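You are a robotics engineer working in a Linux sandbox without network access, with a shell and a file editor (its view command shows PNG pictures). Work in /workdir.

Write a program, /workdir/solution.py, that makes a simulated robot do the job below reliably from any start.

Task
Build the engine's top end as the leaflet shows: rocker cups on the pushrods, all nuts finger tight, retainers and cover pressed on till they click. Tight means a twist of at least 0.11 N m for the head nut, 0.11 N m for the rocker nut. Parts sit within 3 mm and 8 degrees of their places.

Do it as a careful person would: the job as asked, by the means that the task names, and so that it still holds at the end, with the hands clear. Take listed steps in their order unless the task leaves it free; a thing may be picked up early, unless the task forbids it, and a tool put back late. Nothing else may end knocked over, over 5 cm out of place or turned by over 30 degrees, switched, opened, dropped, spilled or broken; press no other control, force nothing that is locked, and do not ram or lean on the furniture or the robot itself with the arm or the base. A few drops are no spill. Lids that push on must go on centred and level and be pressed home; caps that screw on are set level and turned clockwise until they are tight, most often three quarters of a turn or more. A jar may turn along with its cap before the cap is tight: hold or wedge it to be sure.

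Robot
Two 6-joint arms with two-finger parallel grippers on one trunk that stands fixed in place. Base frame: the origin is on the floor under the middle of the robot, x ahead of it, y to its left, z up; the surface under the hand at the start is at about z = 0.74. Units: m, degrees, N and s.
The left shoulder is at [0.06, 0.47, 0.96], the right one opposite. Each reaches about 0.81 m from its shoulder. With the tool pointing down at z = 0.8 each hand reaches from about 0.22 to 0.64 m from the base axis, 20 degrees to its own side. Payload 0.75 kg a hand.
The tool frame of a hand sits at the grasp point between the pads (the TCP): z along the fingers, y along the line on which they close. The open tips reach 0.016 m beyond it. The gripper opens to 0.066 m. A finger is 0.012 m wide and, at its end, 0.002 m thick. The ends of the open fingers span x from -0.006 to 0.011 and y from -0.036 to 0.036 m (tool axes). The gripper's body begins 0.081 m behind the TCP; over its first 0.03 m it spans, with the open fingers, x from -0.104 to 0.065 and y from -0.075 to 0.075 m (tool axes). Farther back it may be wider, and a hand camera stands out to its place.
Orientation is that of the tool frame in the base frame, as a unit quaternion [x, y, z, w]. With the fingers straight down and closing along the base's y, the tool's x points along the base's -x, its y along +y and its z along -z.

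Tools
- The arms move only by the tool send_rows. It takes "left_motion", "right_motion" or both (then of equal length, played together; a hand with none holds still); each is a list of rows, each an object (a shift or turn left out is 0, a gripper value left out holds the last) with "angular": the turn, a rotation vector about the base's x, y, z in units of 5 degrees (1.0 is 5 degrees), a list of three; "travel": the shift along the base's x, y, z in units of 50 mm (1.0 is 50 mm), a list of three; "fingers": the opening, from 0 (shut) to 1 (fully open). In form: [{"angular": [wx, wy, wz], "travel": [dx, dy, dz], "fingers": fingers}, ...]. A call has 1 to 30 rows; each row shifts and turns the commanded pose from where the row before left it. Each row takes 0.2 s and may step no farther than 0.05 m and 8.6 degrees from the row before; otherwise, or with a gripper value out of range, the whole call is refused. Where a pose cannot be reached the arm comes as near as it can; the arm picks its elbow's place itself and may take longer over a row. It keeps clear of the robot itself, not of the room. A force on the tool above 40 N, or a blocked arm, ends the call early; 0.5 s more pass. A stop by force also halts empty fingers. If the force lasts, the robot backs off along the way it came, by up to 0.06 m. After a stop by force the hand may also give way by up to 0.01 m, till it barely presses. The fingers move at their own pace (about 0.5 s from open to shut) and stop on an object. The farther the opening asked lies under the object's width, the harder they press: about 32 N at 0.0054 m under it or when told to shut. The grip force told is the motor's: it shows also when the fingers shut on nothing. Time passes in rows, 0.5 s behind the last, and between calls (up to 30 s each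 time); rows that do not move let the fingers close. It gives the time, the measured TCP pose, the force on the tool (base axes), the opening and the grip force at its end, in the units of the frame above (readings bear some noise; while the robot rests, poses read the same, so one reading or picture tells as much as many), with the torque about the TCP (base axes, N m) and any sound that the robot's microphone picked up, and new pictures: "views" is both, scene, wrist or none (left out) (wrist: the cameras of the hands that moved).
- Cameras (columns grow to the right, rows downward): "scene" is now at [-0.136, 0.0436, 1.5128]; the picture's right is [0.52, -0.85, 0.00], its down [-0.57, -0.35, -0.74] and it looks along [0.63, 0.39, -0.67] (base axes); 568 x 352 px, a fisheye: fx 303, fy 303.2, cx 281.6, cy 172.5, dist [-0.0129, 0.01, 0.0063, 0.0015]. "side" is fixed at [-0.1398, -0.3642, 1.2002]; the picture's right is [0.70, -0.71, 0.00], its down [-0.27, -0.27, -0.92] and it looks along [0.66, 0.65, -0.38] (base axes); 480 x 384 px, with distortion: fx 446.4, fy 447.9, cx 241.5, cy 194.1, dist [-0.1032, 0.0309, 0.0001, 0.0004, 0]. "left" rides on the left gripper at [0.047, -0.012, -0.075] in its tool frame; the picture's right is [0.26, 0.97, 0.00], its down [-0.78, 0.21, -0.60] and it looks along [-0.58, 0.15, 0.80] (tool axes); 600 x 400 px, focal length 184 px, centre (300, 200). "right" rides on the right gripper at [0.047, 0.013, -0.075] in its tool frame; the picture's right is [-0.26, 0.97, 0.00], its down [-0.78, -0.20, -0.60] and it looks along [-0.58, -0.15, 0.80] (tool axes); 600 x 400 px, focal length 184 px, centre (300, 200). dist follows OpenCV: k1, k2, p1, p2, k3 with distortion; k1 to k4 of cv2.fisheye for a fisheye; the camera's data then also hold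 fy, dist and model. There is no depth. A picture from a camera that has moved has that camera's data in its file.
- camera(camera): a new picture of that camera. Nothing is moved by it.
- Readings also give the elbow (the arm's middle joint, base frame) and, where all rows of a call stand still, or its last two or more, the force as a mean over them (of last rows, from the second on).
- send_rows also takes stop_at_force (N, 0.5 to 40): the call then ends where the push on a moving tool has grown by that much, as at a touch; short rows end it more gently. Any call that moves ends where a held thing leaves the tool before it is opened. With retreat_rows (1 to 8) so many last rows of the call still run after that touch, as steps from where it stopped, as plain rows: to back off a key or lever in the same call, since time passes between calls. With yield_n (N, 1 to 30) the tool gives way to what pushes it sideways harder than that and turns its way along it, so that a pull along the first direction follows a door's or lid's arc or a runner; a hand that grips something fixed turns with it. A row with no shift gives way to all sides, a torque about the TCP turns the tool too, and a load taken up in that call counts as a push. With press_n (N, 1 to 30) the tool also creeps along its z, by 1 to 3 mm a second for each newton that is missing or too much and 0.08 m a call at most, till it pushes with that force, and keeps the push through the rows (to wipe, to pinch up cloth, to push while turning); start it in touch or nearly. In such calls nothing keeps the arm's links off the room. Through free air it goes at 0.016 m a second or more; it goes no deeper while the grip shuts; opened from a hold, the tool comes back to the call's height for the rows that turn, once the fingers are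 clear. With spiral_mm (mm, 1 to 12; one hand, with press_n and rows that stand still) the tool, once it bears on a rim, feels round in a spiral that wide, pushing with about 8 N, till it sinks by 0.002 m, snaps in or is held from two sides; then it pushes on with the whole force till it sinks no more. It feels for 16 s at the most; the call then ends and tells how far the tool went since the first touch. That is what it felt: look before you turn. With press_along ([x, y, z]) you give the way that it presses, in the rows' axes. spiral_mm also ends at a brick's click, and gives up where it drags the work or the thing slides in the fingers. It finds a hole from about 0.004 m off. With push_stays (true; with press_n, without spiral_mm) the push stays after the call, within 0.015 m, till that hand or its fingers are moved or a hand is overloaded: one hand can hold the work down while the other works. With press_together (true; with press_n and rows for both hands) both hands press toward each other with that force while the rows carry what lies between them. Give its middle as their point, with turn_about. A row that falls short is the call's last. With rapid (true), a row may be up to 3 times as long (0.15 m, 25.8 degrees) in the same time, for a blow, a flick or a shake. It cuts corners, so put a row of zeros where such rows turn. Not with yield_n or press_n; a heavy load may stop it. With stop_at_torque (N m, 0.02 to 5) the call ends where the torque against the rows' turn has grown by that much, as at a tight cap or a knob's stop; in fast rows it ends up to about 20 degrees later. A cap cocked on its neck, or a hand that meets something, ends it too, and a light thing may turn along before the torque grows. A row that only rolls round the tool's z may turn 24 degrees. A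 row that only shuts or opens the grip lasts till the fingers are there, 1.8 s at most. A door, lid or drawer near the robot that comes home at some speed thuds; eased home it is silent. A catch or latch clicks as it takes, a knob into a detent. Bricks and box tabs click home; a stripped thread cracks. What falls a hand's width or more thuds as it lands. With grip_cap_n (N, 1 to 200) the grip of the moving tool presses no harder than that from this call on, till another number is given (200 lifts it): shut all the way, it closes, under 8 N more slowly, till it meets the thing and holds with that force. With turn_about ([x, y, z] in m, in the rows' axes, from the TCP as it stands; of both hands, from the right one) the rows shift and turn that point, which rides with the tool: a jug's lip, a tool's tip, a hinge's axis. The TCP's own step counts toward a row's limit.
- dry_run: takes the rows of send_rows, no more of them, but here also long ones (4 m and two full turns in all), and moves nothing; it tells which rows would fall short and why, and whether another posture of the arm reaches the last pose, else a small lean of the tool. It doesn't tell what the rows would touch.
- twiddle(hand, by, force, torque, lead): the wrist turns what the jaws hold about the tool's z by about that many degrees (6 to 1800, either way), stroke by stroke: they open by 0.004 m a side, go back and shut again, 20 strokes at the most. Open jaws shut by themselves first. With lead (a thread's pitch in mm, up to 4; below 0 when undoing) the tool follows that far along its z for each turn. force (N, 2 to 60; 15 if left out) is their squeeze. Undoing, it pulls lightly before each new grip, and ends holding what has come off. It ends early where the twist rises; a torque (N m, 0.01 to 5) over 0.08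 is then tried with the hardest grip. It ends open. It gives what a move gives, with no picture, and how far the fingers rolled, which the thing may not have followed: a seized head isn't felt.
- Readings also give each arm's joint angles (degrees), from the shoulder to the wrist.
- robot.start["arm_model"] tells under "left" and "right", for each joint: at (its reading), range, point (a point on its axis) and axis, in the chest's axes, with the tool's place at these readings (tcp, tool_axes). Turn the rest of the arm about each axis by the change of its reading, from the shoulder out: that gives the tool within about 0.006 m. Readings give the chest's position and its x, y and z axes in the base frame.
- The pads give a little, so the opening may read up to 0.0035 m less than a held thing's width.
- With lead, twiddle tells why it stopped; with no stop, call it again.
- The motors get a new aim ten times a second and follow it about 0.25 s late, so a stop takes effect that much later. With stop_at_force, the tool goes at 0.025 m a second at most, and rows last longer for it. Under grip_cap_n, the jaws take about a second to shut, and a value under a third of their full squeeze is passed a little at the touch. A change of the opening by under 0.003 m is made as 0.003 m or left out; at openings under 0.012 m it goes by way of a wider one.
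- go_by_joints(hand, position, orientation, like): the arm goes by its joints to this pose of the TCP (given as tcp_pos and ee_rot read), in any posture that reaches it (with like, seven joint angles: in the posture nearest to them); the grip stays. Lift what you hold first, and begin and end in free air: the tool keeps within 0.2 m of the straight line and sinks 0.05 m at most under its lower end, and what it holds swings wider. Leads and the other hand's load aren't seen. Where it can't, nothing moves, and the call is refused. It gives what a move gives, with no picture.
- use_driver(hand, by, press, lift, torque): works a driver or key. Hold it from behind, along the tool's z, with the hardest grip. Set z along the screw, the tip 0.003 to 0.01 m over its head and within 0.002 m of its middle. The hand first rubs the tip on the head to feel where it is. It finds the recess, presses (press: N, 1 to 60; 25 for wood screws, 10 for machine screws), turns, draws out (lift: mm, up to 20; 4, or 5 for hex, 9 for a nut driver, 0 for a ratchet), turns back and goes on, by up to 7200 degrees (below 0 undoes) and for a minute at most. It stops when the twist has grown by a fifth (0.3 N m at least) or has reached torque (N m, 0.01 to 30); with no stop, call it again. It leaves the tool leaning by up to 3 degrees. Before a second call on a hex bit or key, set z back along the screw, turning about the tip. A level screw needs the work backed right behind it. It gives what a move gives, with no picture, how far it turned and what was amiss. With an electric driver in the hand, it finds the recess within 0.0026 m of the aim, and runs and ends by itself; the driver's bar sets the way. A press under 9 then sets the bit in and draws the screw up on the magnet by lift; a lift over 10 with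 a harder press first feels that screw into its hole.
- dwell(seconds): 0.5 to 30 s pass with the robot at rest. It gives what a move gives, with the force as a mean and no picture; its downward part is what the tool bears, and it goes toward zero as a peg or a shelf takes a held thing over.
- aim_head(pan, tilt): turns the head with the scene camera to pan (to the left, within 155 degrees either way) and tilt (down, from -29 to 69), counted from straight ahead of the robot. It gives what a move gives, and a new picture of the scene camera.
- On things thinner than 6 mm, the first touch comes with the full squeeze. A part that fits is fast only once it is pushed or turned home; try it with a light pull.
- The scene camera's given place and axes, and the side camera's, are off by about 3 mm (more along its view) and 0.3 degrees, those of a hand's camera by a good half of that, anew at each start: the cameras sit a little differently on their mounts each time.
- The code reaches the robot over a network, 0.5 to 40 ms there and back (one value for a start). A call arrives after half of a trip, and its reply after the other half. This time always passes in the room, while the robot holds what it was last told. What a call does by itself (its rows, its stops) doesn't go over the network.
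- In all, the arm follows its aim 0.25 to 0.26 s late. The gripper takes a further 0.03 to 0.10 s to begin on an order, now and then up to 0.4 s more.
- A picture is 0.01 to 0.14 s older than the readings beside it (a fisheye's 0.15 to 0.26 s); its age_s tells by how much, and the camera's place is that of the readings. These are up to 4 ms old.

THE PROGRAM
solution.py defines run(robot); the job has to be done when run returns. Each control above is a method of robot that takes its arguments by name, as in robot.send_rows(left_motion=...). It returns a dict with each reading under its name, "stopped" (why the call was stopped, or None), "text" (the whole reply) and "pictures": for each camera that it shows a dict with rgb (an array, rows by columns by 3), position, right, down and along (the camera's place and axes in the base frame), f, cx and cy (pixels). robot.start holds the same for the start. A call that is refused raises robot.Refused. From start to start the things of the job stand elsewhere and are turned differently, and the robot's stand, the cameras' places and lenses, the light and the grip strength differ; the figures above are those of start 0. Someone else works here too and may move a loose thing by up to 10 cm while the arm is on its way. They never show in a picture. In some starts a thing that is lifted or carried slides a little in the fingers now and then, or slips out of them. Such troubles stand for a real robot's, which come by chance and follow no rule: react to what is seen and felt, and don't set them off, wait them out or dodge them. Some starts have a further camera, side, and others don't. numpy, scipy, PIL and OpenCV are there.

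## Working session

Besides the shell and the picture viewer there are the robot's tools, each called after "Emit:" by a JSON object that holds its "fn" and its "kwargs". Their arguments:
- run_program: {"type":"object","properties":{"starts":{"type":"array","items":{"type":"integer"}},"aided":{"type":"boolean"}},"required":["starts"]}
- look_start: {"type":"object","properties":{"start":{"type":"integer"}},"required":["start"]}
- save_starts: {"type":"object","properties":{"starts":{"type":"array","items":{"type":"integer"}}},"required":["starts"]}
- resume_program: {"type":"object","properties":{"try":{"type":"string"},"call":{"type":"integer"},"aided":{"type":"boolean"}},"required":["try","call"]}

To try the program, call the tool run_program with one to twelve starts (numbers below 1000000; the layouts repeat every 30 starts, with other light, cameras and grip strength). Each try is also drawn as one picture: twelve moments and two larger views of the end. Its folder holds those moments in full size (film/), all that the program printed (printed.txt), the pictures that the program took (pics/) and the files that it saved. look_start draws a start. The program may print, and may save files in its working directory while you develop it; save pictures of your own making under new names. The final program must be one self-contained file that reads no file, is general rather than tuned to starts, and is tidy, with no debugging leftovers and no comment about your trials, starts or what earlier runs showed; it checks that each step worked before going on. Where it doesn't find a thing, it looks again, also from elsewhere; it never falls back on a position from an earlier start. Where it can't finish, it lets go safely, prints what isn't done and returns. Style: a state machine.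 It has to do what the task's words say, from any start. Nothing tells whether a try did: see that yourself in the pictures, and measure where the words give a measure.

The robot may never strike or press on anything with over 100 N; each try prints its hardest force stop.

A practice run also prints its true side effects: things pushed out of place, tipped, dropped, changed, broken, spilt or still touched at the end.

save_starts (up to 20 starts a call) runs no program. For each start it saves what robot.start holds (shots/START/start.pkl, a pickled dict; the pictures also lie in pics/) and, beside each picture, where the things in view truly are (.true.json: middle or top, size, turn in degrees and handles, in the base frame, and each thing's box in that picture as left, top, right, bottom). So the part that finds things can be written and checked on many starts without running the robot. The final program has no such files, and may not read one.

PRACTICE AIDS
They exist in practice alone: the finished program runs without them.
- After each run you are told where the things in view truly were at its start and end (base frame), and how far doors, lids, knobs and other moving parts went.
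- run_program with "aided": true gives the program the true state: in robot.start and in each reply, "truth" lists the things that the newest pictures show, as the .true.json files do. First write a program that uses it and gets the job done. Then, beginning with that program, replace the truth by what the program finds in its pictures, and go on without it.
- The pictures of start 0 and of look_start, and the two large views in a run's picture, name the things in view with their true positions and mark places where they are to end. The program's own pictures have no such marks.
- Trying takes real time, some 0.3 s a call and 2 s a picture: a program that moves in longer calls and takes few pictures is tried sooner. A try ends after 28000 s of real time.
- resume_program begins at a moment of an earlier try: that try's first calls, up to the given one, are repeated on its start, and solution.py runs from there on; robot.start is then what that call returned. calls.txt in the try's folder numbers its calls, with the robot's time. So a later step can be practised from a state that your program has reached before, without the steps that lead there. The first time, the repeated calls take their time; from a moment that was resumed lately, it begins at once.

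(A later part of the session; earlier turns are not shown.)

Emit:
{"fn": "run_program", "kwargs": {"starts": [78,79,80,81,82,83,84,85,86,87,88,89], "aided": true}}

```text
start 78: the program ran to its end; ended at 1576 s after 665 calls; force stops 1, the hardest at 40 N; side effects: none; picture: runs/050_start78/film.png
truly, at the start (base frame, m): locating dowel middle [0.514, 0.177, 0.76], turned -94.0 degrees; locating dowel middle [0.511, 0.127, 0.76], turned -94.0 degrees; copper head gasket middle [0.354, 0.516, 0.755], turned -96.0 degrees; cylinder head middle [0.522, 0.561, 0.784], turned -83.0 degrees; valve spring middle [0.454, 0.18, 0.761], turned -94.0 degrees; engine pushrod middle [0.507, 0.057, 0.805], turned -94.0 degrees; rocker arm middle [0.419, 0.072, 0.757], turned -94.0 degrees; valve spring middle [0.451, 0.131, 0.761], turned -94.0 degrees; engine pushrod middle [0.503, 0.002, 0.805], turned -94.0 degrees; rocker arm middle [0.416, 0.028, 0.757], turned -94.0 degrees; head nut middle [0.335, 0.188, 0.761], turned -94.0 degrees; head nut middle [0.331, 0.13, 0.761], turned -94.0 degrees; head nut middle [0.327, 0.072, 0.761], turned -94.0 degrees; head nut middle [0.324, 0.014, 0.761], turned -94.0 degrees; spring retainer middle [0.394, 0.184, 0.754], turned -94.0 degrees; rocker nut middle [0.442, -0.016, 0.757], turned -94.0 degrees
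truly, at the end (base frame, m): locating dowel middle [0.445, 0.394, 0.824], turned -89.0 degrees; locating dowel middle [0.445, 0.286, 0.824], turned -63.0 degrees; copper head gasket middle [0.455, 0.34, 0.823], turned -91.0 degrees; cylinder head middle [0.451, 0.339, 0.868], turned -90.0 degrees; valve spring middle [0.432, 0.36, 0.871], turned -110.0 degrees; engine pushrod middle [0.481, 0.36, 0.841], turned -50.0 degrees; rocker arm middle [0.457, 0.36, 0.9], turned -91.0 degrees; valve spring middle [0.431, 0.318, 0.871], turned -70.0 degrees; engine pushrod middle [0.481, 0.319, 0.841], turned -52.0 degrees; rocker arm middle [0.456, 0.318, 0.9], turned -90.0 degrees; head nut middle [0.412, 0.394, 0.865], turned -90.0 degrees; head nut middle [0.498, 0.286, 0.865], turned -92.0 degrees; head nut middle [0.412, 0.286, 0.865], turned -112.0 degrees; head nut middle [0.498, 0.394, 0.865], turned -85.0 degrees; spring retainer middle [0.431, 0.36, 0.886], turned -12.0 degrees; rocker nut middle [0.455, 0.318, 0.912], turned -101.0 degrees
lift: the head has left the fingers
DROP head at 67 t 171.1 [540.  564.6 787.3] [  2.6  -1.8 -82.6] home [527.  563.4 739.6] [  0.    0.  -82.6] [([0.52, 0.562, 0.784], [0.138, 0.124, 0.089], -82.0)]
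carry: the rocker has left the fingers
DROP rocker at 453 t 1079.7 [423.7  71.2 905.4] [  0.6  -0.2 -94.5] home [421.3  73.2 750.3] [  0.4  -0.  -93.5] [([0.421, 0.069, 0.757], [0.016, 0.064, 0.015], -95.0), ([0.416, 0.028, 0.757], [0.016, 0.064, 0.015], -94.0)]
lift: the cover has left the fingers
DROP cover at 632 t 1488.8 [321.5 663.9 768.9] [   0.2    0.  -119.9] home [321.8 663.6 739.6] [   0.1   -0.2 -119.9] []
The top end is built.

start 79: the program ran to its end; ended at 1468 s after 613 calls; force stops 0; side effects: none; picture: runs/050_start79/film.png
truly, at the start (base frame, m): locating dowel middle [0.519, 0.131, 0.76], turned -113.0 degrees; locating dowel middle [0.499, 0.085, 0.76], turned -113.0 degrees; copper head gasket middle [0.307, 0.562, 0.755], turned -104.0 degrees; cylinder head middle [0.496, 0.571, 0.784], turned -72.0 degrees; valve spring middle [0.464, 0.154, 0.761], turned -113.0 degrees; engine pushrod middle [0.471, 0.02, 0.805], turned -113.0 degrees; rocker arm middle [0.394, 0.065, 0.757], turned -113.0 degrees; valve spring middle [0.444, 0.109, 0.761], turned -113.0 degrees; engine pushrod middle [0.449, -0.03, 0.805], turned -113.0 degrees; rocker arm middle [0.376, 0.023, 0.757], turned -113.0 degrees; head nut middle [0.354, 0.202, 0.761], turned -113.0 degrees; head nut middle [0.331, 0.149, 0.761], turned -113.0 degrees; head nut middle [0.308, 0.096, 0.761], turned -113.0 degrees; head nut middle [0.285, 0.042, 0.761], turned -113.0 degrees; spring retainer middle [0.409, 0.178, 0.754], turned -113.0 degrees; rocker nut middle [0.386, -0.026, 0.757], turned -113.0 degrees
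truly, at the end (base frame, m): locating dowel middle [0.445, 0.394, 0.824], turned -91.0 degrees; locating dowel middle [0.445, 0.286, 0.824], turned -52.0 degrees; copper head gasket middle [0.455, 0.339, 0.823], turned -90.0 degrees; cylinder head middle [0.451, 0.34, 0.868], turned -91.0 degrees; valve spring middle [0.431, 0.361, 0.871], turned -69.0 degrees; engine pushrod middle [0.481, 0.361, 0.841], turned -68.0 degrees; rocker arm middle [0.456, 0.361, 0.9], turned -91.0 degrees; valve spring middle [0.431, 0.319, 0.871], turned -75.0 degrees; engine pushrod middle [0.48, 0.319, 0.841], turned -69.0 degrees; rocker arm middle [0.456, 0.319, 0.9], turned -91.0 degrees; head nut middle [0.412, 0.394, 0.865], turned -151.0 degrees; head nut middle [0.498, 0.286, 0.865], turned -92.0 degrees; head nut middle [0.412, 0.286, 0.865], turned -111.0 degrees; head nut middle [0.498, 0.394, 0.865], turned -87.0 degrees; spring retainer middle [0.431, 0.362, 0.886], turned -53.0 degrees; rocker nut middle [0.454, 0.319, 0.912], turned -102.0 degrees
The top end is built.

start 80: the program ran to its end; ended at 1420 s after 606 calls; force stops 0; side effects: none; picture: runs/050_start80/film.png
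truly, at the start (base frame, m): locating dowel middle [0.49, 0.157, 0.76], turned -102.0 degrees; locating dowel middle [0.48, 0.108, 0.76], turned -102.0 degrees; copper head gasket middle [0.324, 0.546, 0.755], turned -93.0 degrees; cylinder head middle [0.494, 0.545, 0.784], turned -107.0 degrees; valve spring middle [0.432, 0.17, 0.761], turned -102.0 degrees; engine pushrod middle [0.465, 0.04, 0.805], turned -102.0 degrees; rocker arm middle [0.381, 0.068, 0.757], turned -102.0 degrees; valve spring middle [0.421, 0.121, 0.761], turned -102.0 degrees; engine pushrod middle [0.453, -0.014, 0.805], turned -102.0 degrees; rocker arm middle [0.371, 0.024, 0.757], turned -102.0 degrees; head nut middle [0.315, 0.195, 0.761], turned -102.0 degrees; head nut middle [0.302, 0.138, 0.761], turned -102.0 degrees; head nut middle [0.29, 0.082, 0.761], turned -102.0 degrees; head nut middle [0.278, 0.025, 0.761], turned -102.0 degrees; spring retainer middle [0.373, 0.182, 0.754], turned -102.0 degrees; rocker nut middle [0.39, -0.023, 0.757], turned -102.0 degrees
truly, at the end (base frame, m): locating dowel middle [0.445, 0.394, 0.824], turned -78.0 degrees; locating dowel middle [0.445, 0.286, 0.824], turned -58.0 degrees; copper head gasket middle [0.455, 0.341, 0.823], turned -90.0 degrees; cylinder head middle [0.451, 0.339, 0.868], turned -90.0 degrees; valve spring middle [0.432, 0.36, 0.871], turned -100.0 degrees; engine pushrod middle [0.481, 0.361, 0.841], turned -70.0 degrees; rocker arm middle [0.457, 0.36, 0.9], turned -91.0 degrees; valve spring middle [0.431, 0.318, 0.871], turned -60.0 degrees; engine pushrod middle [0.482, 0.318, 0.841], turned -50.0 degrees; rocker arm middle [0.457, 0.318, 0.9], turned -91.0 degrees; head nut middle [0.412, 0.394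, 0.865], turned -93.0 degrees; head nut middle [0.498, 0.286, 0.865], turned -91.0 degrees; head nut middle [0.412, 0.286, 0.865], turned -124.0 degrees; head nut middle [0.498, 0.394, 0.865], turned -93.0 degrees; spring retainer middle [0.431, 0.36, 0.886], turned -30.0 degrees; rocker nut middle [0.455, 0.318, 0.912], turned -101.0 degrees
The top end is built.

start 81: the program ran to its end; ended at 1334 s after 576 calls; force stops 0; side effects: none; picture: runs/050_start81/film.png
truly, at the start (base frame, m): locating dowel middle [0.5, 0.175, 0.76], turned -92.0 degrees; locating dowel middle [0.498, 0.125, 0.76], turned -92.0 degrees; copper head gasket middle [0.319, 0.517, 0.755], turned -104.0 degrees; cylinder head middle [0.471, 0.555, 0.784], turned -90.0 degrees; valve spring middle [0.44, 0.177, 0.761], turned -92.0 degrees; engine pushrod middle [0.495, 0.055, 0.805], turned -92.0 degrees; rocker arm middle [0.408, 0.068, 0.757], turned -92.0 degrees; valve spring middle [0.438, 0.127, 0.761], turned -92.0 degrees; engine pushrod middle [0.493, 0.0, 0.805], turned -92.0 degrees; rocker arm middle [0.406, 0.023, 0.757], turned -92.0 degrees; head nut middle [0.32, 0.182, 0.761], turned -92.0 degrees; head nut middle [0.318, 0.124, 0.761], turned -92.0 degrees; head nut middle [0.316, 0.066, 0.761], turned -92.0 degrees; head nut middle [0.314, 0.008, 0.761], turned -92.0 degrees; spring retainer middle [0.38, 0.179, 0.754], turned -92.0 degrees; rocker nut middle [0.433, -0.02, 0.757], turned -92.0 degrees
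truly, at the end (base frame, m): locating dowel middle [0.445, 0.394, 0.824], turned -80.0 degrees; locating dowel middle [0.445, 0.286, 0.824], turned -50.0 degrees; copper head gasket middle [0.454, 0.34, 0.823], turned -90.0 degrees; cylinder head middle [0.451, 0.34, 0.868], turned -90.0 degrees; valve spring middle [0.432, 0.36, 0.871], turned -100.0 degrees; engine pushrod middle [0.482, 0.361, 0.841], turned -50.0 degrees; rocker arm middle [0.457, 0.361, 0.9], turned -91.0 degrees; valve spring middle [0.432, 0.318, 0.871], turned -59.0 degrees; engine pushrod middle [0.482, 0.319, 0.841], turned -50.0 degrees; rocker arm middle [0.457, 0.319, 0.9], turned -91.0 degrees; head nut middle [0.412, 0.394, 0.865], turned -91.0 degrees; head nut middle [0.498, 0.286, 0.865], turned -93.0 degrees; head nut middle [0.412, 0.286, 0.865], turned -107.0 degrees; head nut middle [0.498, 0.394, 0.865], turned -91.0 degrees; spring retainer middle [0.431, 0.361, 0.886], turned -94.0 degrees; rocker nut middle [0.455, 0.319, 0.912], turned -103.0 degrees
The top end is built.

start 82: the program ran to its end; ended at 498 s after 145 calls; force stops 0; side effects: none; picture: runs/050_start82/film.png
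truly, at the start (base frame, m): locating dowel middle [0.493, 0.161, 0.76], turned -63.0 degrees; copper head gasket middle [0.326, 0.478, 0.755], turned -117.0 degrees; cylinder head middle [0.517, 0.503, 0.784], turned -94.0 degrees; valve spring middle [0.44, 0.134, 0.761], turned -63.0 degrees; engine pushrod middle [0.548, 0.055, 0.805], turned -63.0 degrees; rocker arm middle [0.465, 0.023, 0.757], turned -63.0 degrees; valve spring middle [0.463, 0.09, 0.761], turned -63.0 degrees; engine pushrod middle [0.573, 0.006, 0.805], turned -63.0 degrees; rocker arm middle [0.485, -0.017, 0.757], turned -63.0 degrees; head nut middle [0.333, 0.079, 0.761], turned -63.0 degrees; head nut middle [0.359, 0.028, 0.761], turned -63.0 degrees; head nut middle [0.386, -0.024, 0.761], turned -63.0 degrees; head nut middle [0.412, -0.076, 0.761], turned -63.0 degrees; spring retainer middle [0.386, 0.107, 0.754], turned -63.0 degrees; rocker nut middle [0.53, -0.041, 0.757], turned -63.0 degrees; spring retainer middle [0.409, 0.062, 0.754], turned -63.0 degrees
truly, at the end (base frame, m): locating dowel middle [0.516, 0.117, 0.76], turned -63.0 degrees; copper head gasket middle [0.326, 0.478, 0.755], turned -117.0 degrees; cylinder head middle [0.517, 0.503, 0.784], turned -94.0 degrees; valve spring middle [0.44, 0.134, 0.761], turned -63.0 degrees; engine pushrod middle [0.548, 0.055, 0.805], turned -63.0 degrees; rocker arm middle [0.465, 0.023, 0.757], turned -63.0 degrees; valve spring middle [0.463, 0.09, 0.761], turned -63.0 degrees; engine pushrod middle [0.573, 0.006, 0.805], turned -63.0 degrees; rocker arm middle [0.485, -0.017, 0.757], turned -63.0 degrees; head nut middle [0.333, 0.079, 0.761], turned -63.0 degrees; head nut middle [0.359, 0.028, 0.761],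 turned -63.0 degrees; head nut middle [0.386, -0.024, 0.761], turned -63.0 degrees; head nut middle [0.412, -0.075, 0.761], turned -63.0 degrees; spring retainer middle [0.386, 0.107, 0.754], turned -63.0 degrees; rocker nut middle [0.53, -0.041, 0.757], turned -63.0 degrees; spring retainer middle [0.409, 0.062, 0.754], turned -63.0 degrees
search: the dowel is nowhere to be seen
search: the dowel is nowhere to be seen
search: the dowel is nowhere to be seen
search: the dowel is nowhere to be seen
search: the dowel is nowhere to be seen
search: the dowel is nowhere to be seen
search: the dowel is nowhere to be seen
search: the dowel is nowhere to be seen
Not done: dowel, dowel, gasket, head, head nut, head nut, head nut, head nut, spring, spring, retainer, retainer, pushrod, pushrod, rocker, rocker, rocker nut, rocker nut, cover

start 83: the program ran to its end; ended at 1407 s after 606 calls; force stops 0; side effects: none; picture: runs/050_start83/film.png
truly, at the start (base frame, m): locating dowel middle [0.512, 0.184, 0.76], turned -83.0 degrees; locating dowel middle [0.518, 0.135, 0.76], turned -83.0 degrees; copper head gasket middle [0.374, 0.55, 0.755], turned -67.0 degrees; cylinder head middle [0.6, 0.523, 0.784], turned -91.0 degrees; valve spring middle [0.452, 0.177, 0.761], turned -83.0 degrees; engine pushrod middle [0.526, 0.065, 0.805], turned -83.0 degrees; rocker arm middle [0.437, 0.065, 0.757], turned -83.0 degrees; valve spring middle [0.458, 0.128, 0.761], turned -83.0 degrees; engine pushrod middle [0.532, 0.011, 0.805], turned -83.0 degrees; rocker arm middle [0.442, 0.02, 0.757], turned -83.0 degrees; head nut middle [0.333, 0.163, 0.761], turned -83.0 degrees; head nut middle [0.34, 0.106, 0.761], turned -83.0 degrees; head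 nut middle [0.347, 0.048, 0.761], turned -83.0 degrees; head nut middle [0.354, -0.009, 0.761], turned -83.0 degrees; spring retainer middle [0.393, 0.17, 0.754], turned -83.0 degrees; rocker nut middle [0.475, -0.018, 0.757], turned -83.0 degrees
truly, at the end (base frame, m): locating dowel middle [0.495, 0.394, 0.824], turned -71.0 degrees; locating dowel middle [0.495, 0.286, 0.824], turned -39.0 degrees; copper head gasket middle [0.505, 0.34, 0.823], turned -90.0 degrees; cylinder head middle [0.502, 0.341, 0.868], turned -90.0 degrees; valve spring middle [0.483, 0.362, 0.871], turned -80.0 degrees; engine pushrod middle [0.532, 0.362, 0.841], turned -53.0 degrees; rocker arm middle [0.507, 0.362, 0.9], turned -91.0 degrees; valve spring middle [0.482, 0.32, 0.871], turned -44.0 degrees; engine pushrod middle [0.531, 0.319, 0.841], turned -40.0 degrees; rocker arm middle [0.507, 0.319, 0.9], turned -91.0 degrees; head nut middle [0.462, 0.394, 0.865], turned -92.0 degrees; head nut middle [0.548, 0.286, 0.865], turned -33.0 degrees; head nut middle [0.462, 0.286, 0.865], turned -49.0 degrees; head nut middle [0.548, 0.394, 0.865], turned -28.0 degrees; spring retainer middle [0.482, 0.362, 0.886], turned -50.0 degrees; rocker nut middle [0.506, 0.32, 0.912], turned -100.0 degrees
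The top end is built.

start 84: the program ran to its end; ended at 463 s after 90 calls; force stops 0; side effects: none; picture: runs/050_start84/film.png
truly, at the start (base frame, m): copper head gasket middle [0.315, 0.583, 0.755], turned -75.0 degrees; cylinder head middle [0.511, 0.574, 0.784], turned -66.0 degrees; valve spring middle [0.517, 0.11, 0.761], turned -119.0 degrees; engine pushrod middle [0.511, -0.024, 0.805], turned -119.0 degrees; rocker arm middle [0.439, 0.028, 0.757], turned -119.0 degrees; valve spring middle [0.493, 0.067, 0.761], turned -119.0 degrees; engine pushrod middle [0.484, -0.072, 0.805], turned -119.0 degrees; rocker arm middle [0.417, -0.011, 0.757], turned -119.0 degrees; head nut middle [0.412, 0.169, 0.761], turned -119.0 degrees; head nut middle [0.384, 0.118, 0.761], turned -119.0 degrees; head nut middle [0.356, 0.068, 0.761], turned -119.0 degrees; head nut middle [0.327, 0.017, 0.761], turned -119.0 degrees; spring retainer middle [0.464, 0.14, 0.754], turned -119.0 degrees; rocker nut middle [0.421, -0.062, 0.757], turned -119.0 degrees; spring retainer middle [0.44, 0.096, 0.754], turned -119.0 degrees; rocker nut middle [0.369, -0.032, 0.757], turned -119.0 degrees
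truly, at the end (base frame, m): copper head gasket middle [0.454, 0.34, 0.823], turned -90.0 degrees; cylinder head middle [0.511, 0.574, 0.784], turned -66.0 degrees; valve spring middle [0.517, 0.11, 0.761], turned -119.0 degrees; engine pushrod middle [0.511, -0.024, 0.805], turned -119.0 degrees; rocker arm middle [0.439, 0.028, 0.757], turned -119.0 degrees; valve spring middle [0.493, 0.067, 0.761], turned -119.0 degrees; engine pushrod middle [0.484, -0.072, 0.805], turned -119.0 degrees; rocker arm middle [0.417, -0.011, 0.757], turned -119.0 degrees; head nut middle [0.413, 0.169, 0.761], turned -119.0 degrees; head nut middle [0.384, 0.118, 0.761], turned -119.0 degrees; head nut middle [0.356, 0.067, 0.761], turned -119.0 degrees; head nut middle [0.328, 0.017, 0.761], turned -119.0 degrees; spring retainer middle [0.465, 0.139, 0.754], turned -119.0 degrees; rocker nut middle [0.421, -0.062, 0.757], turned -119.0 degrees; spring retainer middle [0.441, 0.096, 0.754], turned -119.0 degrees; rocker nut middle [0.369, -0.033, 0.757], turned -119.0 degrees
approach: there is no way to grip the head as it seems to lie
approach: there is no way to grip the head as it seems to lie
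approach: there is no way to grip the head as it seems to lie
approach: there is no way to grip the head as it seems to lie
approach: there is no way to grip the head as it seems to lie
approach: there is no way to grip the head as it seems to lie
approach: there is no way to grip the head as it seems to lie
approach: there is no way to grip the head as it seems to lie
approach: there is no way to grip the head as it seems to lie
approach: there is no way to grip the head as it seems to lie
approach: there is no way to grip the head as it seems to lie
approach: there is no way to grip the head as it seems to lie
approach: there is no way to grip the head as it seems to lie
approach: there is no way to grip the head as it seems to lie
approach: there is no way to grip the head as it seems to lie
approach: there is no way to grip the head as it seems to lie
Not done: head, head nut, head nut, head nut, head nut, spring, spring, retainer, retainer, pushrod, pushrod, rocker, rocker, rocker nut, rocker nut, cover

start 85: the program ran to its end; ended at 1590 s after 680 calls; force stops 0; side effects: none; picture: runs/050_start85/film.png
truly, at the start (base frame, m): locating dowel middle [0.554, 0.15, 0.76], turned -88.0 degrees; locating dowel middle [0.556, 0.1, 0.76], turned -88.0 degrees; copper head gasket middle [0.417, 0.518, 0.755], turned -60.0 degrees; cylinder head middle [0.576, 0.526, 0.784], turned -86.0 degrees; valve spring middle [0.494, 0.148, 0.761], turned -88.0 degrees; engine pushrod middle [0.558, 0.03, 0.805], turned -88.0 degrees; rocker arm middle [0.47, 0.037, 0.757], turned -88.0 degrees; valve spring middle [0.496, 0.098, 0.761], turned -88.0 degrees; engine pushrod middle [0.561, -0.025, 0.805], turned -88.0 degrees; rocker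 arm middle [0.472, -0.008, 0.757], turned -88.0 degrees; head nut middle [0.374, 0.143, 0.761], turned -88.0 degrees; head nut middle [0.376, 0.085, 0.761], turned -88.0 degrees; head nut middle [0.378, 0.027, 0.761], turned -88.0 degrees; head nut middle [0.381, -0.031, 0.761], turned -88.0 degrees; spring retainer middle [0.434, 0.145, 0.754], turned -88.0 degrees; rocker nut middle [0.501, -0.049, 0.757], turned -88.0 degrees
truly, at the end (base frame, m): locating dowel middle [0.495, 0.394, 0.824], turned -63.0 degrees; locating dowel middle [0.495, 0.286, 0.824], turned -60.0 degrees; copper head gasket middle [0.505, 0.339, 0.823], turned -90.0 degrees; cylinder head middle [0.501, 0.34, 0.868], turned -90.0 degrees; valve spring middle [0.481, 0.361, 0.871], turned -27.0 degrees; engine pushrod middle [0.532, 0.36, 0.841], turned -51.0 degrees; rocker arm middle [0.506, 0.361, 0.9], turned -92.0 degrees; valve spring middle [0.482, 0.319, 0.871], turned -47.0 degrees; engine pushrod middle [0.532, 0.318, 0.841], turned -156.0 degrees; rocker arm middle [0.507, 0.318, 0.9], turned -91.0 degrees; head nut middle [0.462, 0.394, 0.865], turned -86.0 degrees; head nut middle [0.548, 0.286, 0.865], turned -91.0 degrees; head nut middle [0.462, 0.286, 0.865], turned -112.0 degrees; head nut middle [0.548, 0.394, 0.865], turned -23.0 degrees; spring retainer middle [0.482, 0.361, 0.886], turned -70.0 degrees; rocker nut middle [0.505, 0.319, 0.912], turned -112.0 degrees
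insert: the spring does not go home
carry: the cover has left the fingers
DROP cover at 647 t 1505.5 [510.7 701.5 939.8] [ -0.8  -0.1 -88.2] home [527.1 712.9 738.5] [  0.7   0.4 -87. ] []
The top end is built.

start 86: the program ran to its end; ended at 1431 s after 619 calls; force stops 0; side effects: none; picture: runs/050_start86/film.png
truly, at the start (base frame, m): locating dowel middle [0.464, 0.19, 0.76], turned -64.0 degrees; locating dowel middle [0.487, 0.145, 0.76], turned -64.0 degrees; copper head gasket middle [0.317, 0.504, 0.755], turned -110.0 degrees; cylinder head middle [0.504, 0.586, 0.784], turned -94.0 degrees; valve spring middle [0.411, 0.163, 0.761], turned -64.0 degrees; engine pushrod middle [0.517, 0.082, 0.805], turned -64.0 degrees; rocker arm middle [0.434, 0.052, 0.757], turned -64.0 degrees; valve spring middle [0.433, 0.118, 0.761], turned -64.0 degrees; engine pushrod middle [0.542, 0.033, 0.805], turned -64.0 degrees; rocker arm middle [0.454, 0.012, 0.757], turned -64.0 degrees; head nut middle [0.303, 0.11, 0.761], turned -64.0 degrees; head nut middle [0.329, 0.058, 0.761], turned -64.0 degrees; head nut middle [0.354, 0.006, 0.761], turned -64.0 degrees; head nut middle [0.38, -0.046, 0.761], turned -64.0 degrees; spring retainer middle [0.357, 0.137, 0.754], turned -64.0 degrees; rocker nut middle [0.498, -0.014, 0.757], turned -64.0 degrees
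truly, at the end (base frame, m): locating dowel middle [0.445, 0.394, 0.824], turned -68.0 degrees; locating dowel middle [0.445, 0.286, 0.824], turned -37.0 degrees; copper head gasket middle [0.455, 0.34, 0.823], turned -90.0 degrees; cylinder head middle [0.452, 0.34, 0.868], turned -90.0 degrees; valve spring middle [0.432, 0.36, 0.871], turned -49.0 degrees; engine pushrod middle [0.481, 0.36, 0.841], turned -32.0 degrees; rocker arm middle [0.458, 0.361, 0.9], turned -91.0 degrees; valve spring middle [0.433, 0.319, 0.871], turned -41.0 degrees; engine pushrod middle [0.481, 0.318, 0.841], turned -32.0 degrees; rocker arm middle [0.458, 0.319, 0.9], turned -91.0 degrees; head nut middle [0.412, 0.394, 0.865], turned -32.0 degrees; head nut middle [0.498, 0.286, 0.865], turned -49.0 degrees; head nut middle [0.412, 0.286, 0.865], turned -47.0 degrees; head nut middle [0.498, 0.394, 0.865], turned -30.0 degrees; spring retainer middle [0.432, 0.361, 0.886], turned -30.0 degrees; rocker nut middle [0.456, 0.319, 0.912], turned -39.0 degrees
check: the rocker is not home
The top end is built.

start 87: the program ran to its end; ended at 1476 s after 608 calls; force stops 0; side effects: none; picture: runs/050_start87/film.png
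truly, at the start (base frame, m): locating dowel middle [0.528, 0.184, 0.76], turned -92.0 degrees; locating dowel middle [0.526, 0.134, 0.76], turned -92.0 degrees; copper head gasket middle [0.308, 0.519, 0.755], turned -108.0 degrees; cylinder head middle [0.53, 0.575, 0.784], turned -82.0 degrees; valve spring middle [0.468, 0.186, 0.761], turned -92.0 degrees; engine pushrod middle [0.524, 0.064, 0.805], turned -92.0 degrees; rocker arm middle [0.436, 0.077, 0.757], turned -92.0 degrees; valve spring middle [0.466, 0.136, 0.761], turned -92.0 degrees; engine pushrod middle [0.522, 0.009, 0.805], turned -92.0 degrees; rocker arm middle [0.434, 0.032, 0.757], turned -92.0 degrees; head nut middle [0.348, 0.19, 0.761], turned -92.0 degrees; head nut middle [0.346, 0.132, 0.761], turned -92.0 degrees; head nut middle [0.344, 0.074, 0.761], turned -92.0 degrees; head nut middle [0.342, 0.016, 0.761], turned -92.0 degrees; spring retainer middle [0.408, 0.188, 0.754], turned -92.0 degrees; rocker nut middle [0.461, -0.011, 0.757], turned -92.0 degrees
truly, at the end (base frame, m): locating dowel middle [0.445, 0.394, 0.824], turned -75.0 degrees; locating dowel middle [0.445, 0.286, 0.824], turned -50.0 degrees; copper head gasket middle [0.456, 0.34, 0.823], turned -89.0 degrees; cylinder head middle [0.452, 0.34, 0.868], turned -90.0 degrees; valve spring middle [0.433, 0.361, 0.871], turned -19.0 degrees; engine pushrod middle [0.481, 0.362, 0.841], turned -60.0 degrees; rocker arm middle [0.458, 0.361, 0.9], turned -92.0 degrees; valve spring middle [0.432, 0.319, 0.871], turned -71.0 degrees; engine pushrod middle [0.481, 0.319, 0.841], turned -50.0 degrees; rocker arm middle [0.457, 0.319, 0.9], turned -91.0 degrees; head nut middle [0.412, 0.394, 0.865], turned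 -91.0 degrees; head nut middle [0.498, 0.286, 0.865], turned -109.0 degrees; head nut middle [0.412, 0.286, 0.865], turned -107.0 degrees; head nut middle [0.498, 0.394, 0.865], turned -93.0 degrees; spring retainer middle [0.432, 0.362, 0.886], turned -13.0 degrees; rocker nut middle [0.456, 0.319, 0.912], turned -101.0 degrees
carry: the retainer has left the fingers
DROP retainer at 323 t 803.6 [409.  188.  923.8] [  0.4   1.2 -91.9] home [408.6 188.7 750.3] [  0.1  -0.  -91.9] [([0.412, 0.186, 0.754], [0.02, 0.019, 0.008], -85.0)]
carry: the cover has left the fingers
DROP cover at 565 t 1350.3 [371.  757.2 886. ] [ -0.5  -0.1 -67. ] home [364.8 754.2 739.2] [  0.2   0.1 -66.8] []
The top end is built.

start 88: the program ran to its end; ended at 1344 s after 569 calls; force stops 0; side effects: none; picture: runs/050_start88/film.png
truly, at the start (base frame, m): locating dowel middle [0.571, 0.106, 0.76], turned -114.0 degrees; locating dowel middle [0.55, 0.061, 0.76], turned -114.0 degrees; copper head gasket middle [0.307, 0.458, 0.755], turned -85.0 degrees; cylinder head middle [0.537, 0.531, 0.784], turned -74.0 degrees; valve spring middle [0.516, 0.131, 0.761], turned -114.0 degrees; engine pushrod middle [0.522, -0.003, 0.805], turned -114.0 degrees; rocker arm middle [0.445, 0.042, 0.757], turned -114.0 degrees; valve spring middle [0.496, 0.085, 0.761], turned -114.0 degrees; engine pushrod middle [0.5, -0.054, 0.805], turned -114.0 degrees; rocker arm middle [0.427, 0.001, 0.757], turned -114.0 degrees; head nut middle [0.406, 0.179, 0.761], turned -114.0 degrees; head nut middle [0.383, 0.127, 0.761], turned -114.0 degrees; head nut middle [0.359, 0.074, 0.761], turned -114.0 degrees; head nut middle [0.336, 0.021, 0.761], turned -114.0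 degrees; spring retainer middle [0.461, 0.155, 0.754], turned -114.0 degrees; rocker nut middle [0.436, -0.049, 0.757], turned -114.0 degrees
truly, at the end (base frame, m): locating dowel middle [0.445, 0.394, 0.824], turned -90.0 degrees; locating dowel middle [0.445, 0.286, 0.824], turned -70.0 degrees; copper head gasket middle [0.455, 0.341, 0.823], turned -90.0 degrees; cylinder head middle [0.45, 0.34, 0.868], turned -90.0 degrees; valve spring middle [0.431, 0.36, 0.871], turned -90.0 degrees; engine pushrod middle [0.48, 0.36, 0.841], turned -69.0 degrees; rocker arm middle [0.457, 0.36, 0.9], turned -91.0 degrees; valve spring middle [0.431, 0.318, 0.871], turned -64.0 degrees; engine pushrod middle [0.481, 0.319, 0.841], turned 160.0 degrees; rocker arm middle [0.455, 0.318, 0.9], turned -90.0 degrees; head nut middle [0.412, 0.394, 0.865], turned -28.0 degrees; head nut middle [0.498, 0.286, 0.865], turned -93.0 degrees; head nut middle [0.412, 0.286, 0.865], turned -110.0 degrees; head nut middle [0.498, 0.394, 0.865], turned -88.0 degrees; spring retainer middle [0.43, 0.361, 0.886], turned -87.0 degrees; rocker nut middle [0.454, 0.319, 0.912], turned -100.0 degrees
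The top end is built.

start 89: the program ran to its end; ended at 1375 s after 585 calls; force stops 0; side effects: none; picture: runs/050_start89/film.png
truly, at the start (base frame, m): copper head gasket middle [0.306, 0.553, 0.755], turned -100.0 degrees; cylinder head middle [0.537, 0.537, 0.784], turned -96.0 degrees; valve spring middle [0.513, 0.13, 0.761], turned -116.0 degrees; engine pushrod middle [0.513, -0.004, 0.805], turned -116.0 degrees; rocker arm middle [0.439, 0.044, 0.757], turned -116.0 degrees; valve spring middle [0.491, 0.085, 0.761], turned -116.0 degrees; engine pushrod middle [0.489, -0.054, 0.805], turned -116.0 degrees; rocker arm middle [0.419, 0.003, 0.757], turned -116.0 degrees; head nut middle [0.405, 0.183, 0.761], turned -116.0 degrees; head nut middle [0.379, 0.131, 0.761], turned -116.0 degrees; head nut middle [0.354, 0.079, 0.761], turned -116.0 degrees; head nut middle [0.328, 0.027, 0.761], turned -116.0 degrees; spring retainer middle [0.459, 0.156, 0.754], turned -116.0 degrees; rocker nut middle [0.426, -0.047, 0.757], turned -116.0 degrees; spring retainer middle [0.437, 0.112, 0.754], turned -116.0 degrees; rocker nut middle [0.372, -0.02, 0.757], turned -116.0 degrees
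truly, at the end (base frame, m): locating dowel middle [0.445, 0.286, 0.824], turned -68.0 degrees; copper head gasket middle [0.456, 0.34, 0.823], turned -90.0 degrees; cylinder head middle [0.451, 0.34, 0.868], turned -90.0 degrees; valve spring middle [0.431, 0.361, 0.871], turned -87.0 degrees; engine pushrod middle [0.482, 0.361, 0.841], turned -71.0 degrees; rocker arm middle [0.457, 0.36, 0.9], turned -90.0 degrees; valve spring middle [0.431, 0.319, 0.871], turned -65.0 degrees; engine pushrod middle [0.482, 0.318, 0.841], turned -70.0 degrees; rocker arm middle [0.457, 0.319, 0.9], turned -91.0 degrees; head nut middle [0.412, 0.394, 0.865], turned -150.0 degrees; head nut middle [0.498, 0.286, 0.865], turned -93.0 degrees; head nut middle [0.412, 0.286, 0.865], turned -112.0 degrees; head nut middle [0.498, 0.394, 0.865], turned -85.0 degrees; spring retainer middle [0.431, 0.361, 0.886], turned -92.0 degrees; rocker nut middle [0.455, 0.319, 0.912], turned -101.0 degrees; spring retainer middle [0.431, 0.319, 0.886], turned -91.0 degrees
The top end is built.
```

```bash
cd /workdir; sq(){ sed 's/ F\[[^]]*\] gap/ g/; s/ \+/ /g' | cut -c1-${1:-190}; }; head -48 runs/050_start82/log.txt | sq; echo; grep -n "approach head" -B6 -A6 runs/050_start84/log.txt | head -24 | sq; echo; grep -n "== .* approach head left" -A26 runs/050_start78/log.txt | head -34 | sed 's/ \+/ /g' | cut -c1-220
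```

```text
== 0 survey left 0 tries 0 cpu 0
 6 t28 travel err [ 0.9 1. -1.7] [0.1 0.1 0.2] g 65.9/0N 
 8 t33 travel err [-0.9 0.3 -0.8] [-0. -0.2 0.2] g 65.9/0N block:0.71 tray:0.51 head:0.76 
 9 t37 travel err [-3.4 -1.9 1. ] [-0.3 0.2 0.3] g 65.9/0N tray:0.63 
 10 t42 travel err [ 0.8 -0.4 2.4] [-0.1 -0.6 -0.1] g 65.9/0N block:0.68 gasket:0.87 cover:0.62 head:0.59 
 11 t46 travel err [-0.3 0.9 -0.8] [ 0.1 0.2 -0. ] g 65.9/0N block:0.79 tray:0.53 gasket:0.92 cover:0.74 head:0.66 
== 11 next left 19 tries 0 cpu 18
== 11 approach dowel left 19 tries 0 cpu 18
 12 t50 travel err [-0. -1.1 1. ] [-0. -0. -0.2] g 21.8/0N block:0.62 tray:0.57 dowel:0.77 
 Grip yaw 0 tilt 0 rake 0 [35. 45. 66. 2. 69. 33.] [497.7 167.1 750.8] [ 0.1 -0.1 -62.3]
== 12 grasp dowel left 19 tries 0 cpu 18
 13 t52 line err [ 1. -0.3 0.7] [-0.3 -0.3 -0.3] g 21.8/0N tray:0.58 dowel:0.74 
 14 t54 line err [-1.6 1.4 -3.1] [ 0.2 0.4 -0.4] g 21.8/0N tray:0.54 dowel:0.55 
 15 t55 line err [-0.6 0.7 -1.4] [ 0.2 0.3 -0.5] g 21.8/0N tray:0.53 dowel:0.60 
 16 t57 line err [-0. 0.2 -0.2] [ 0.1 0.2 -0.5] g 21.8/0N tray:0.55 dowel:0.57 
 17 t58 fingers g 8.7/28N 
== 17 lift dowel left 19 tries 0 cpu 19
 18 t60 line err [-1.1 1. -2.4] [ 0.3 0.2 -0. ] g 8.7/28N block:0.71 tray:0.60 dowel:0.51 held [ 3.5 0. 26.9] 0 
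== 18 carry dowel left 19 tries 0 cpu 19
 19 t66 travel err [-0. -0.7 1.3] [-0. -0.2 -0.3] g 8.7/28N block:0.66 tray:0.68 gasket:0.94 cover:0.86 head:0.59 dowel:0.48 held [ 3.6 0. 26.9] 0 OFF [ 0.7 0.1 31.3] [ 0.1 -0.1 19.7]
== 19 insert dowel left 19 tries 0 cpu 20
 20 t68 line err [ 0.6 -0. 0.5] [-0.1 -0.2 -0.3] g 8.7/28N block:0.66 tray:0.67 gasket:0.94 cover:0.87 head:0.65 dowel:0.41 held [ 3.6 0. 26.9] 0 OFF [ 0.1 0.6 11.5] [ 0.1 -0.2 19.7]
 21 t70 line err [-0. 0.7 0. ] [ 0. -0.1 -0.3] g 8.7/27N block:0.67 tray:0.68 gasket:0.96 cover:0.84 head:0.66 dowel:0.33 held [ 3.6 0. 26.9] 0 OFF [-0.7 -0.1 11. ] [ 0.1 0. 19.7]
 22 t71 line err [-0.2 0.5 -0.7] [ 0.1 -0. -0.3] g 8.7/28N block:0.68 tray:0.65 gasket:0.94 cover:0.88 head:0.65 dowel:0.29 held [ 3.6 0. 26.9] 0 OFF [-0.5 -0.2 10.3] [ 0. 0.1 19.7]
 23 t73 line err [-0.6 -0. -1.1] [ 0.4 0.6 -0.5] g 8.7/28N block:0.65 tray:0.68 gasket:0.94 cover:0.86 head:0.67 dowel:0.27 held [ 3.5 0. 26.9] 0 OFF [-0.1 -0.7 5.2] [-0.5 0.5 19.5]
 24 t75 line err [-0.1 -0.1 -0.3] [ 0.3 0.2 -0.6] g 8.7/28N block:0.63 gasket:0.96 head:0.69 dowel:0.34 held [ 3.5 0. 26.9] 0 OFF [ 0.1 -0.1 1.7] [-0.2 0.3 19.4]
 25 t77 line err [-0.1 -0.3 2.2] [ 0.2 0.1 -0.6] g 8.7/28N block:0.63 gasket:0.95 head:0.67 dowel:0.31 held [ 3.6 0. 26.9] 0 OFF [ 0.2 -0.1 0.7] [-0.1 0.3 19.3]
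== 25 release dowel left 19 tries 0 cpu 22
 26 t79 fingers g 18.8/0N 
 27 t80 line err [-1.4 0.7 -1.2] [0.1 0.3 0.2] g 18.8/0N block:0.70 gasket:0.93 cover:0.86 head:0.64 dowel:0.41 OFF [ 0.2 -0.1 0.7] [-0.1 0.3 19.3]
== 27 check dowel left 19 tries 0 cpu 23
 28 t86 travel err [-0. -1.4 0.3] [-0.2 0.2 -0. ] g 18.8/0N block:0.62 gasket:0.87 head:0.60 dowel:0.36 OFF [ 0.2 -0.1 0.7] [-0.1 0.3 19.4]
== 28 search dowel left 19 tries 0 cpu 23
 29 t92 travel err [ 0.3 -0.1 -0.4] [-0. -0.4 -0.1] g 18.8/0N block:0.63 gasket:0.74 head:0.62 dowel:0.36 OFF [0. 0. 0.] [-0. -0. 20.]
 31 t100 travel err [0.1 0.3 0.9] [ 0.1 -0.1 0.2] g 65.9/0N block:0.69 tray:0.52 gasket:0.90 cover:0.73 head:0.61 
 found 0.27 [349.7 405.7 744.9] [ 23.1 115. 114.6] lean 90 0s
 32 t105 travel err [-0.8 0.4 -1.8] [-0. 0.4 -0. ] g 65.9/0N block:0.73 gasket:0.81 cover:0.84 head:0.58 
 found 0.31 [360.3 411.3 761.9] [ 21.4 116. 115.7] lean 90 0s
 33 t110 travel err [ 1.2 -0.4 0.9] [-0.2 0. -0.2] g 65.9/0N block:0.63 gasket:0.89 cover:0.66 head:0.51 dowel:0.27 
 found 0.26 [348.7 404.7 745. ] [ 21.9 115.8 115.3] lean 90 1s
 35 t123 travel err [-0.3 1.3 -0.8] [ 0.7 0.4 -0.2] g 65.9/0N block:0.71 tray:0.50 gasket:0.87 head:0.69 dowel:0.31 
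 found 0.24 [352.2 407.7 744.9] [ 21.7 115.8 115.6] lean 90 0s
 36 t128 travel err [-0.8 -0.3 -1. ] [ 0.2 0. -0.2] g 65.9/0N block:0.70 tray:0.27 head:0.60 
 found 0.20 [527.6 352.7 751.9] [63.9 76.6 76.9] lean 90 1s
 37 t132 travel err [-0. 0.2 -0.6] [0.2 0.4 0.2] g 65.9/0N block:0.78 cover:0.85 head:0.69 
 found 0.08 [541.4 422.1 744.9] [90. 0.3 0.3] lean 90 0s
 38 t135 travel err [ 0.2 -0.1 0.1] [ 0.1 -0.2 0. ] g 65.9/0N block:0.72 gasket:0.91 cover:0.75 head:0.60 dowel:0.31 
 found 0.09 [314. 596.1 744.9] [64.2 76.8 76.7] lean 90 0s

76- 57 t149 line err [-1. 1.1 0.4] [-0.1 0.3 0.1] g 38.7/13N block:0.52 tray:0.58 gasket:0.74 held [ 3.1 -32.4 11.3] 0 OFF [-1.1 -0.9 5. ] [-0.3 -0.1 0. ]
77-== 57 release gasket left 17 tries 0 cpu 30
78- 58 t150 fingers g 48.6/0N 
79- 59 t152 line err [-1.1 0.4 0.8] [0.1 0.2 0.3] g 48.6/0N block:0.65 tray:0.61 gasket:0.88 OFF [-0.4 -0.6 0.6] [-0.5 -0.2 -0.1]
80-== 59 check gasket left 17 tries 0 cpu 31
81-== 59 next gasket left 16 tries 0 cpu 31
82:== 59 approach head left 16 tries 0 cpu 31
83-!! approach: there is no way to grip the head as it seems to lie
84- Grip yaw 0 tilt 0 rake 0 [ 16. 24. 94. 4. 61. -74.] [512.7 576.3 739.5] [ -0.2 -0. 113.8]
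85-== 59 search head left 16 tries 0 cpu 31
86- 60 t159 travel err [-0.6 -0.9 2.8] [ 0.3 0. -0.4] g 65.7/0N block:0.75 cover:0.88 head:0.65 
87- found 0.72 [512.2 576.3 739.6] [ -0.2 0.4 113.9] lean 0 3s
88- 61 t167 travel err [-1.5 0.4 -1.3] [-0.1 0.4 0.4] g 65.7/0N block:0.70 tray:0.55 head:0.61 
89- found 0.72 [512.5 575.6 738.7] [ -0.5 0.2 114.1] lean 0 6s
90:== 61 approach head left 16 tries 1 cpu 41
91-!! approach: there is no way to grip the head as it seems to lie
92- Grip yaw 0 tilt 0 rake 0 [-28. 21. 81. 19. 79. -96.] [512.5 575.6 738.7] [ -0.5 0.2 114.1]
93-== 61 search head left 16 tries 1 cpu 41
94- 62 t178 travel err [1.7 1.5 5.8] [ 0.3 -0.9 -0.1] g 65.7/0N block:0.76 cover:0.88 head:0.67 
95- found 0.74 [512.3 576.5 739.7] [ -0.1 0.3 113.9] lean 0 3s
96- 63 t187 travel err [-1.4 -0.6 -0.6] [-0.1 0.2 0.2] g 65.7/0N block:0.69 tray:0.56 head:0.61 
97- found 0.73 [512.3 575.7 738.8] [ -0.5 0.3 114.1] lean 0 6s
98:== 63 approach head left 16 tries 2 cpu 51
99-!! approach: there is no way to grip the head as it seems to lie

83:== 60 approach head left 16 tries 0 cpu 33
84- 61 t160 travel err [-0.5 0.8 1.9] [ 0.4 -0.2 -0.4] F[2 0 2] gap 65.5/0N head:0.71 
85- Grip yaw 90 tilt 28 rake 0 [-12. 16. 111. 4. 26. -10.] [526.9 563.4 739.6] [ 0. 0.1 -82.6]
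86-== 61 grasp head left 16 tries 0 cpu 34
87- 62 t162 line err [0.6 0.2 0.6] [ 0. -0.1 -0.1] F[0 0 2] gap 65.5/0N head:0.64 
88- 63 t166 line err [ 0.6 -0.8 -1.1] [ 0.1 -0.2 0.1] F[ 0 -1 3] gap 65.5/0N head:0.52 
89- 64 t167 fingers F[-2 0 5] gap 55.6/33N 
90-== 64 lift head left 16 tries 0 cpu 34
91- >> 65 stopped in row 9 (left hand): the held thing left the tool; the commanded pose is now the measured one
92-!! lift: the head has left the fingers
93-!! DROP head at 67 t 171.1 [540. 564.6 787.3] [ 2.6 -1.8 -82.6] home [527. 563.4 739.6] [ 0. 0. -82.6] [([0.52, 0.562, 0.784], [0.138, 0.124, 0.089], -82.0)]
94-== 67 recover head left 16 tries 1 cpu 34
95- 69 t173 fingers F[ 1 0 -1] gap 65.8/0N 
96- 70 t176 line err [-0.8 -1.1 -1.2] [-0.2 0.1 -0.3] F[ 0 1 -2] gap 65.8/0N head:0.12 
97-== 70 search head left 16 tries 1 cpu 34
98- 71 t180 travel err [-0.8 -0.3 -0.6] [-0.1 0.2 -0.5] F[-4 -1 -1] gap 65.8/0N block:0.79 head:0.76 
99- found 0.85 [525.5 563.8 738.8] [ -0.3 0.3 -82.3] lean 0 4s
100- 72 t189 travel err [ 1.5 -0.8 1.5] [-0.2 -0.6 0.1] F[5 0 1] gap 65.8/0N head:0.72 
101- found 0.84 [525.9 563.8 738.9] [ 0.3 0.1 -82.3] lean 0 8s
102:== 72 approach head left 16 tries 2 cpu 48
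103- 73 t203 travel err [ 1. -1. 0.1] [0. 0.1 0. ] F[ 3 1 -1] gap 65.8/0N head:0.71 
104- Grip yaw 90 tilt 28 rake 0 [-12. 16. 111. 4. 26. -9.] [525.2 563.7 739.1] [ -0. 0.1 -82.1]
105-== 73 grasp head left 16 tries 2 cpu 49
106- 74 t205 line err [ 2.1 -0.2 -0.3] [-0.2 -0. 0.2] F[1 0 1] gap 65.8/0N head:0.63 
107- 75 t206 line err [ 0. 0.1 -1.7] [-0.2 0.2 0.1] F[ 5 0 -2] gap 65.8/0N head:0.62 
108- 76 t210 line err [ 0.8 -2. -0.4] [-0.3 -0. -0.2] F[2 0 2] gap 65.8/0N head:0.56 
109- 77 t212 line err [-1. -0.4 -1. ] [-0.2 0.1 0. ] F[ 4 0 -2] gap 65.8/0N head:0.52 
110- 78 t213 fingers F[5 0 0] gap 55.6/33N 
111-== 78 lift head left 16 tries 2 cpu 49
112- 79 t216 line err [ 0.4 -1.7 -0. ] [ 0.1 0.1 -0.1] F[6 0 1] gap 55.6/33N head:0.52 held [20.6 0. 51.1] 28 
113- 80 t219 line err [ 0.5 -0.2 -3.4] [-0.1 0.4 -0. ] F[ 0 0 -12] gap 55.6/33N head:0.51 held [20.7 0. 51.1] 28 
114-== 80 carry head left 16 tries 2 cpu 50
115- 81 t223 travel err [-0.6 0.8 -0.4] [ 0.1 -0.2 0.1] F[ 3 0 -10] gap 55.6/32N block:0.68 tray:0.51 cover:0.74 head:0.51 held [20.7 0. 51.1] 28 
116- 82 t226 travel err [ 1.5 -0.1 -0.1] [0. 0.5 0.2] F[ -4 2 -10] gap 55.6/33N tray:0.63 head:0.50 held [20.7 0.1 51.1] 28 OFF [ 0.1 1. 61.1] [-0.5 0. 0.2]
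```

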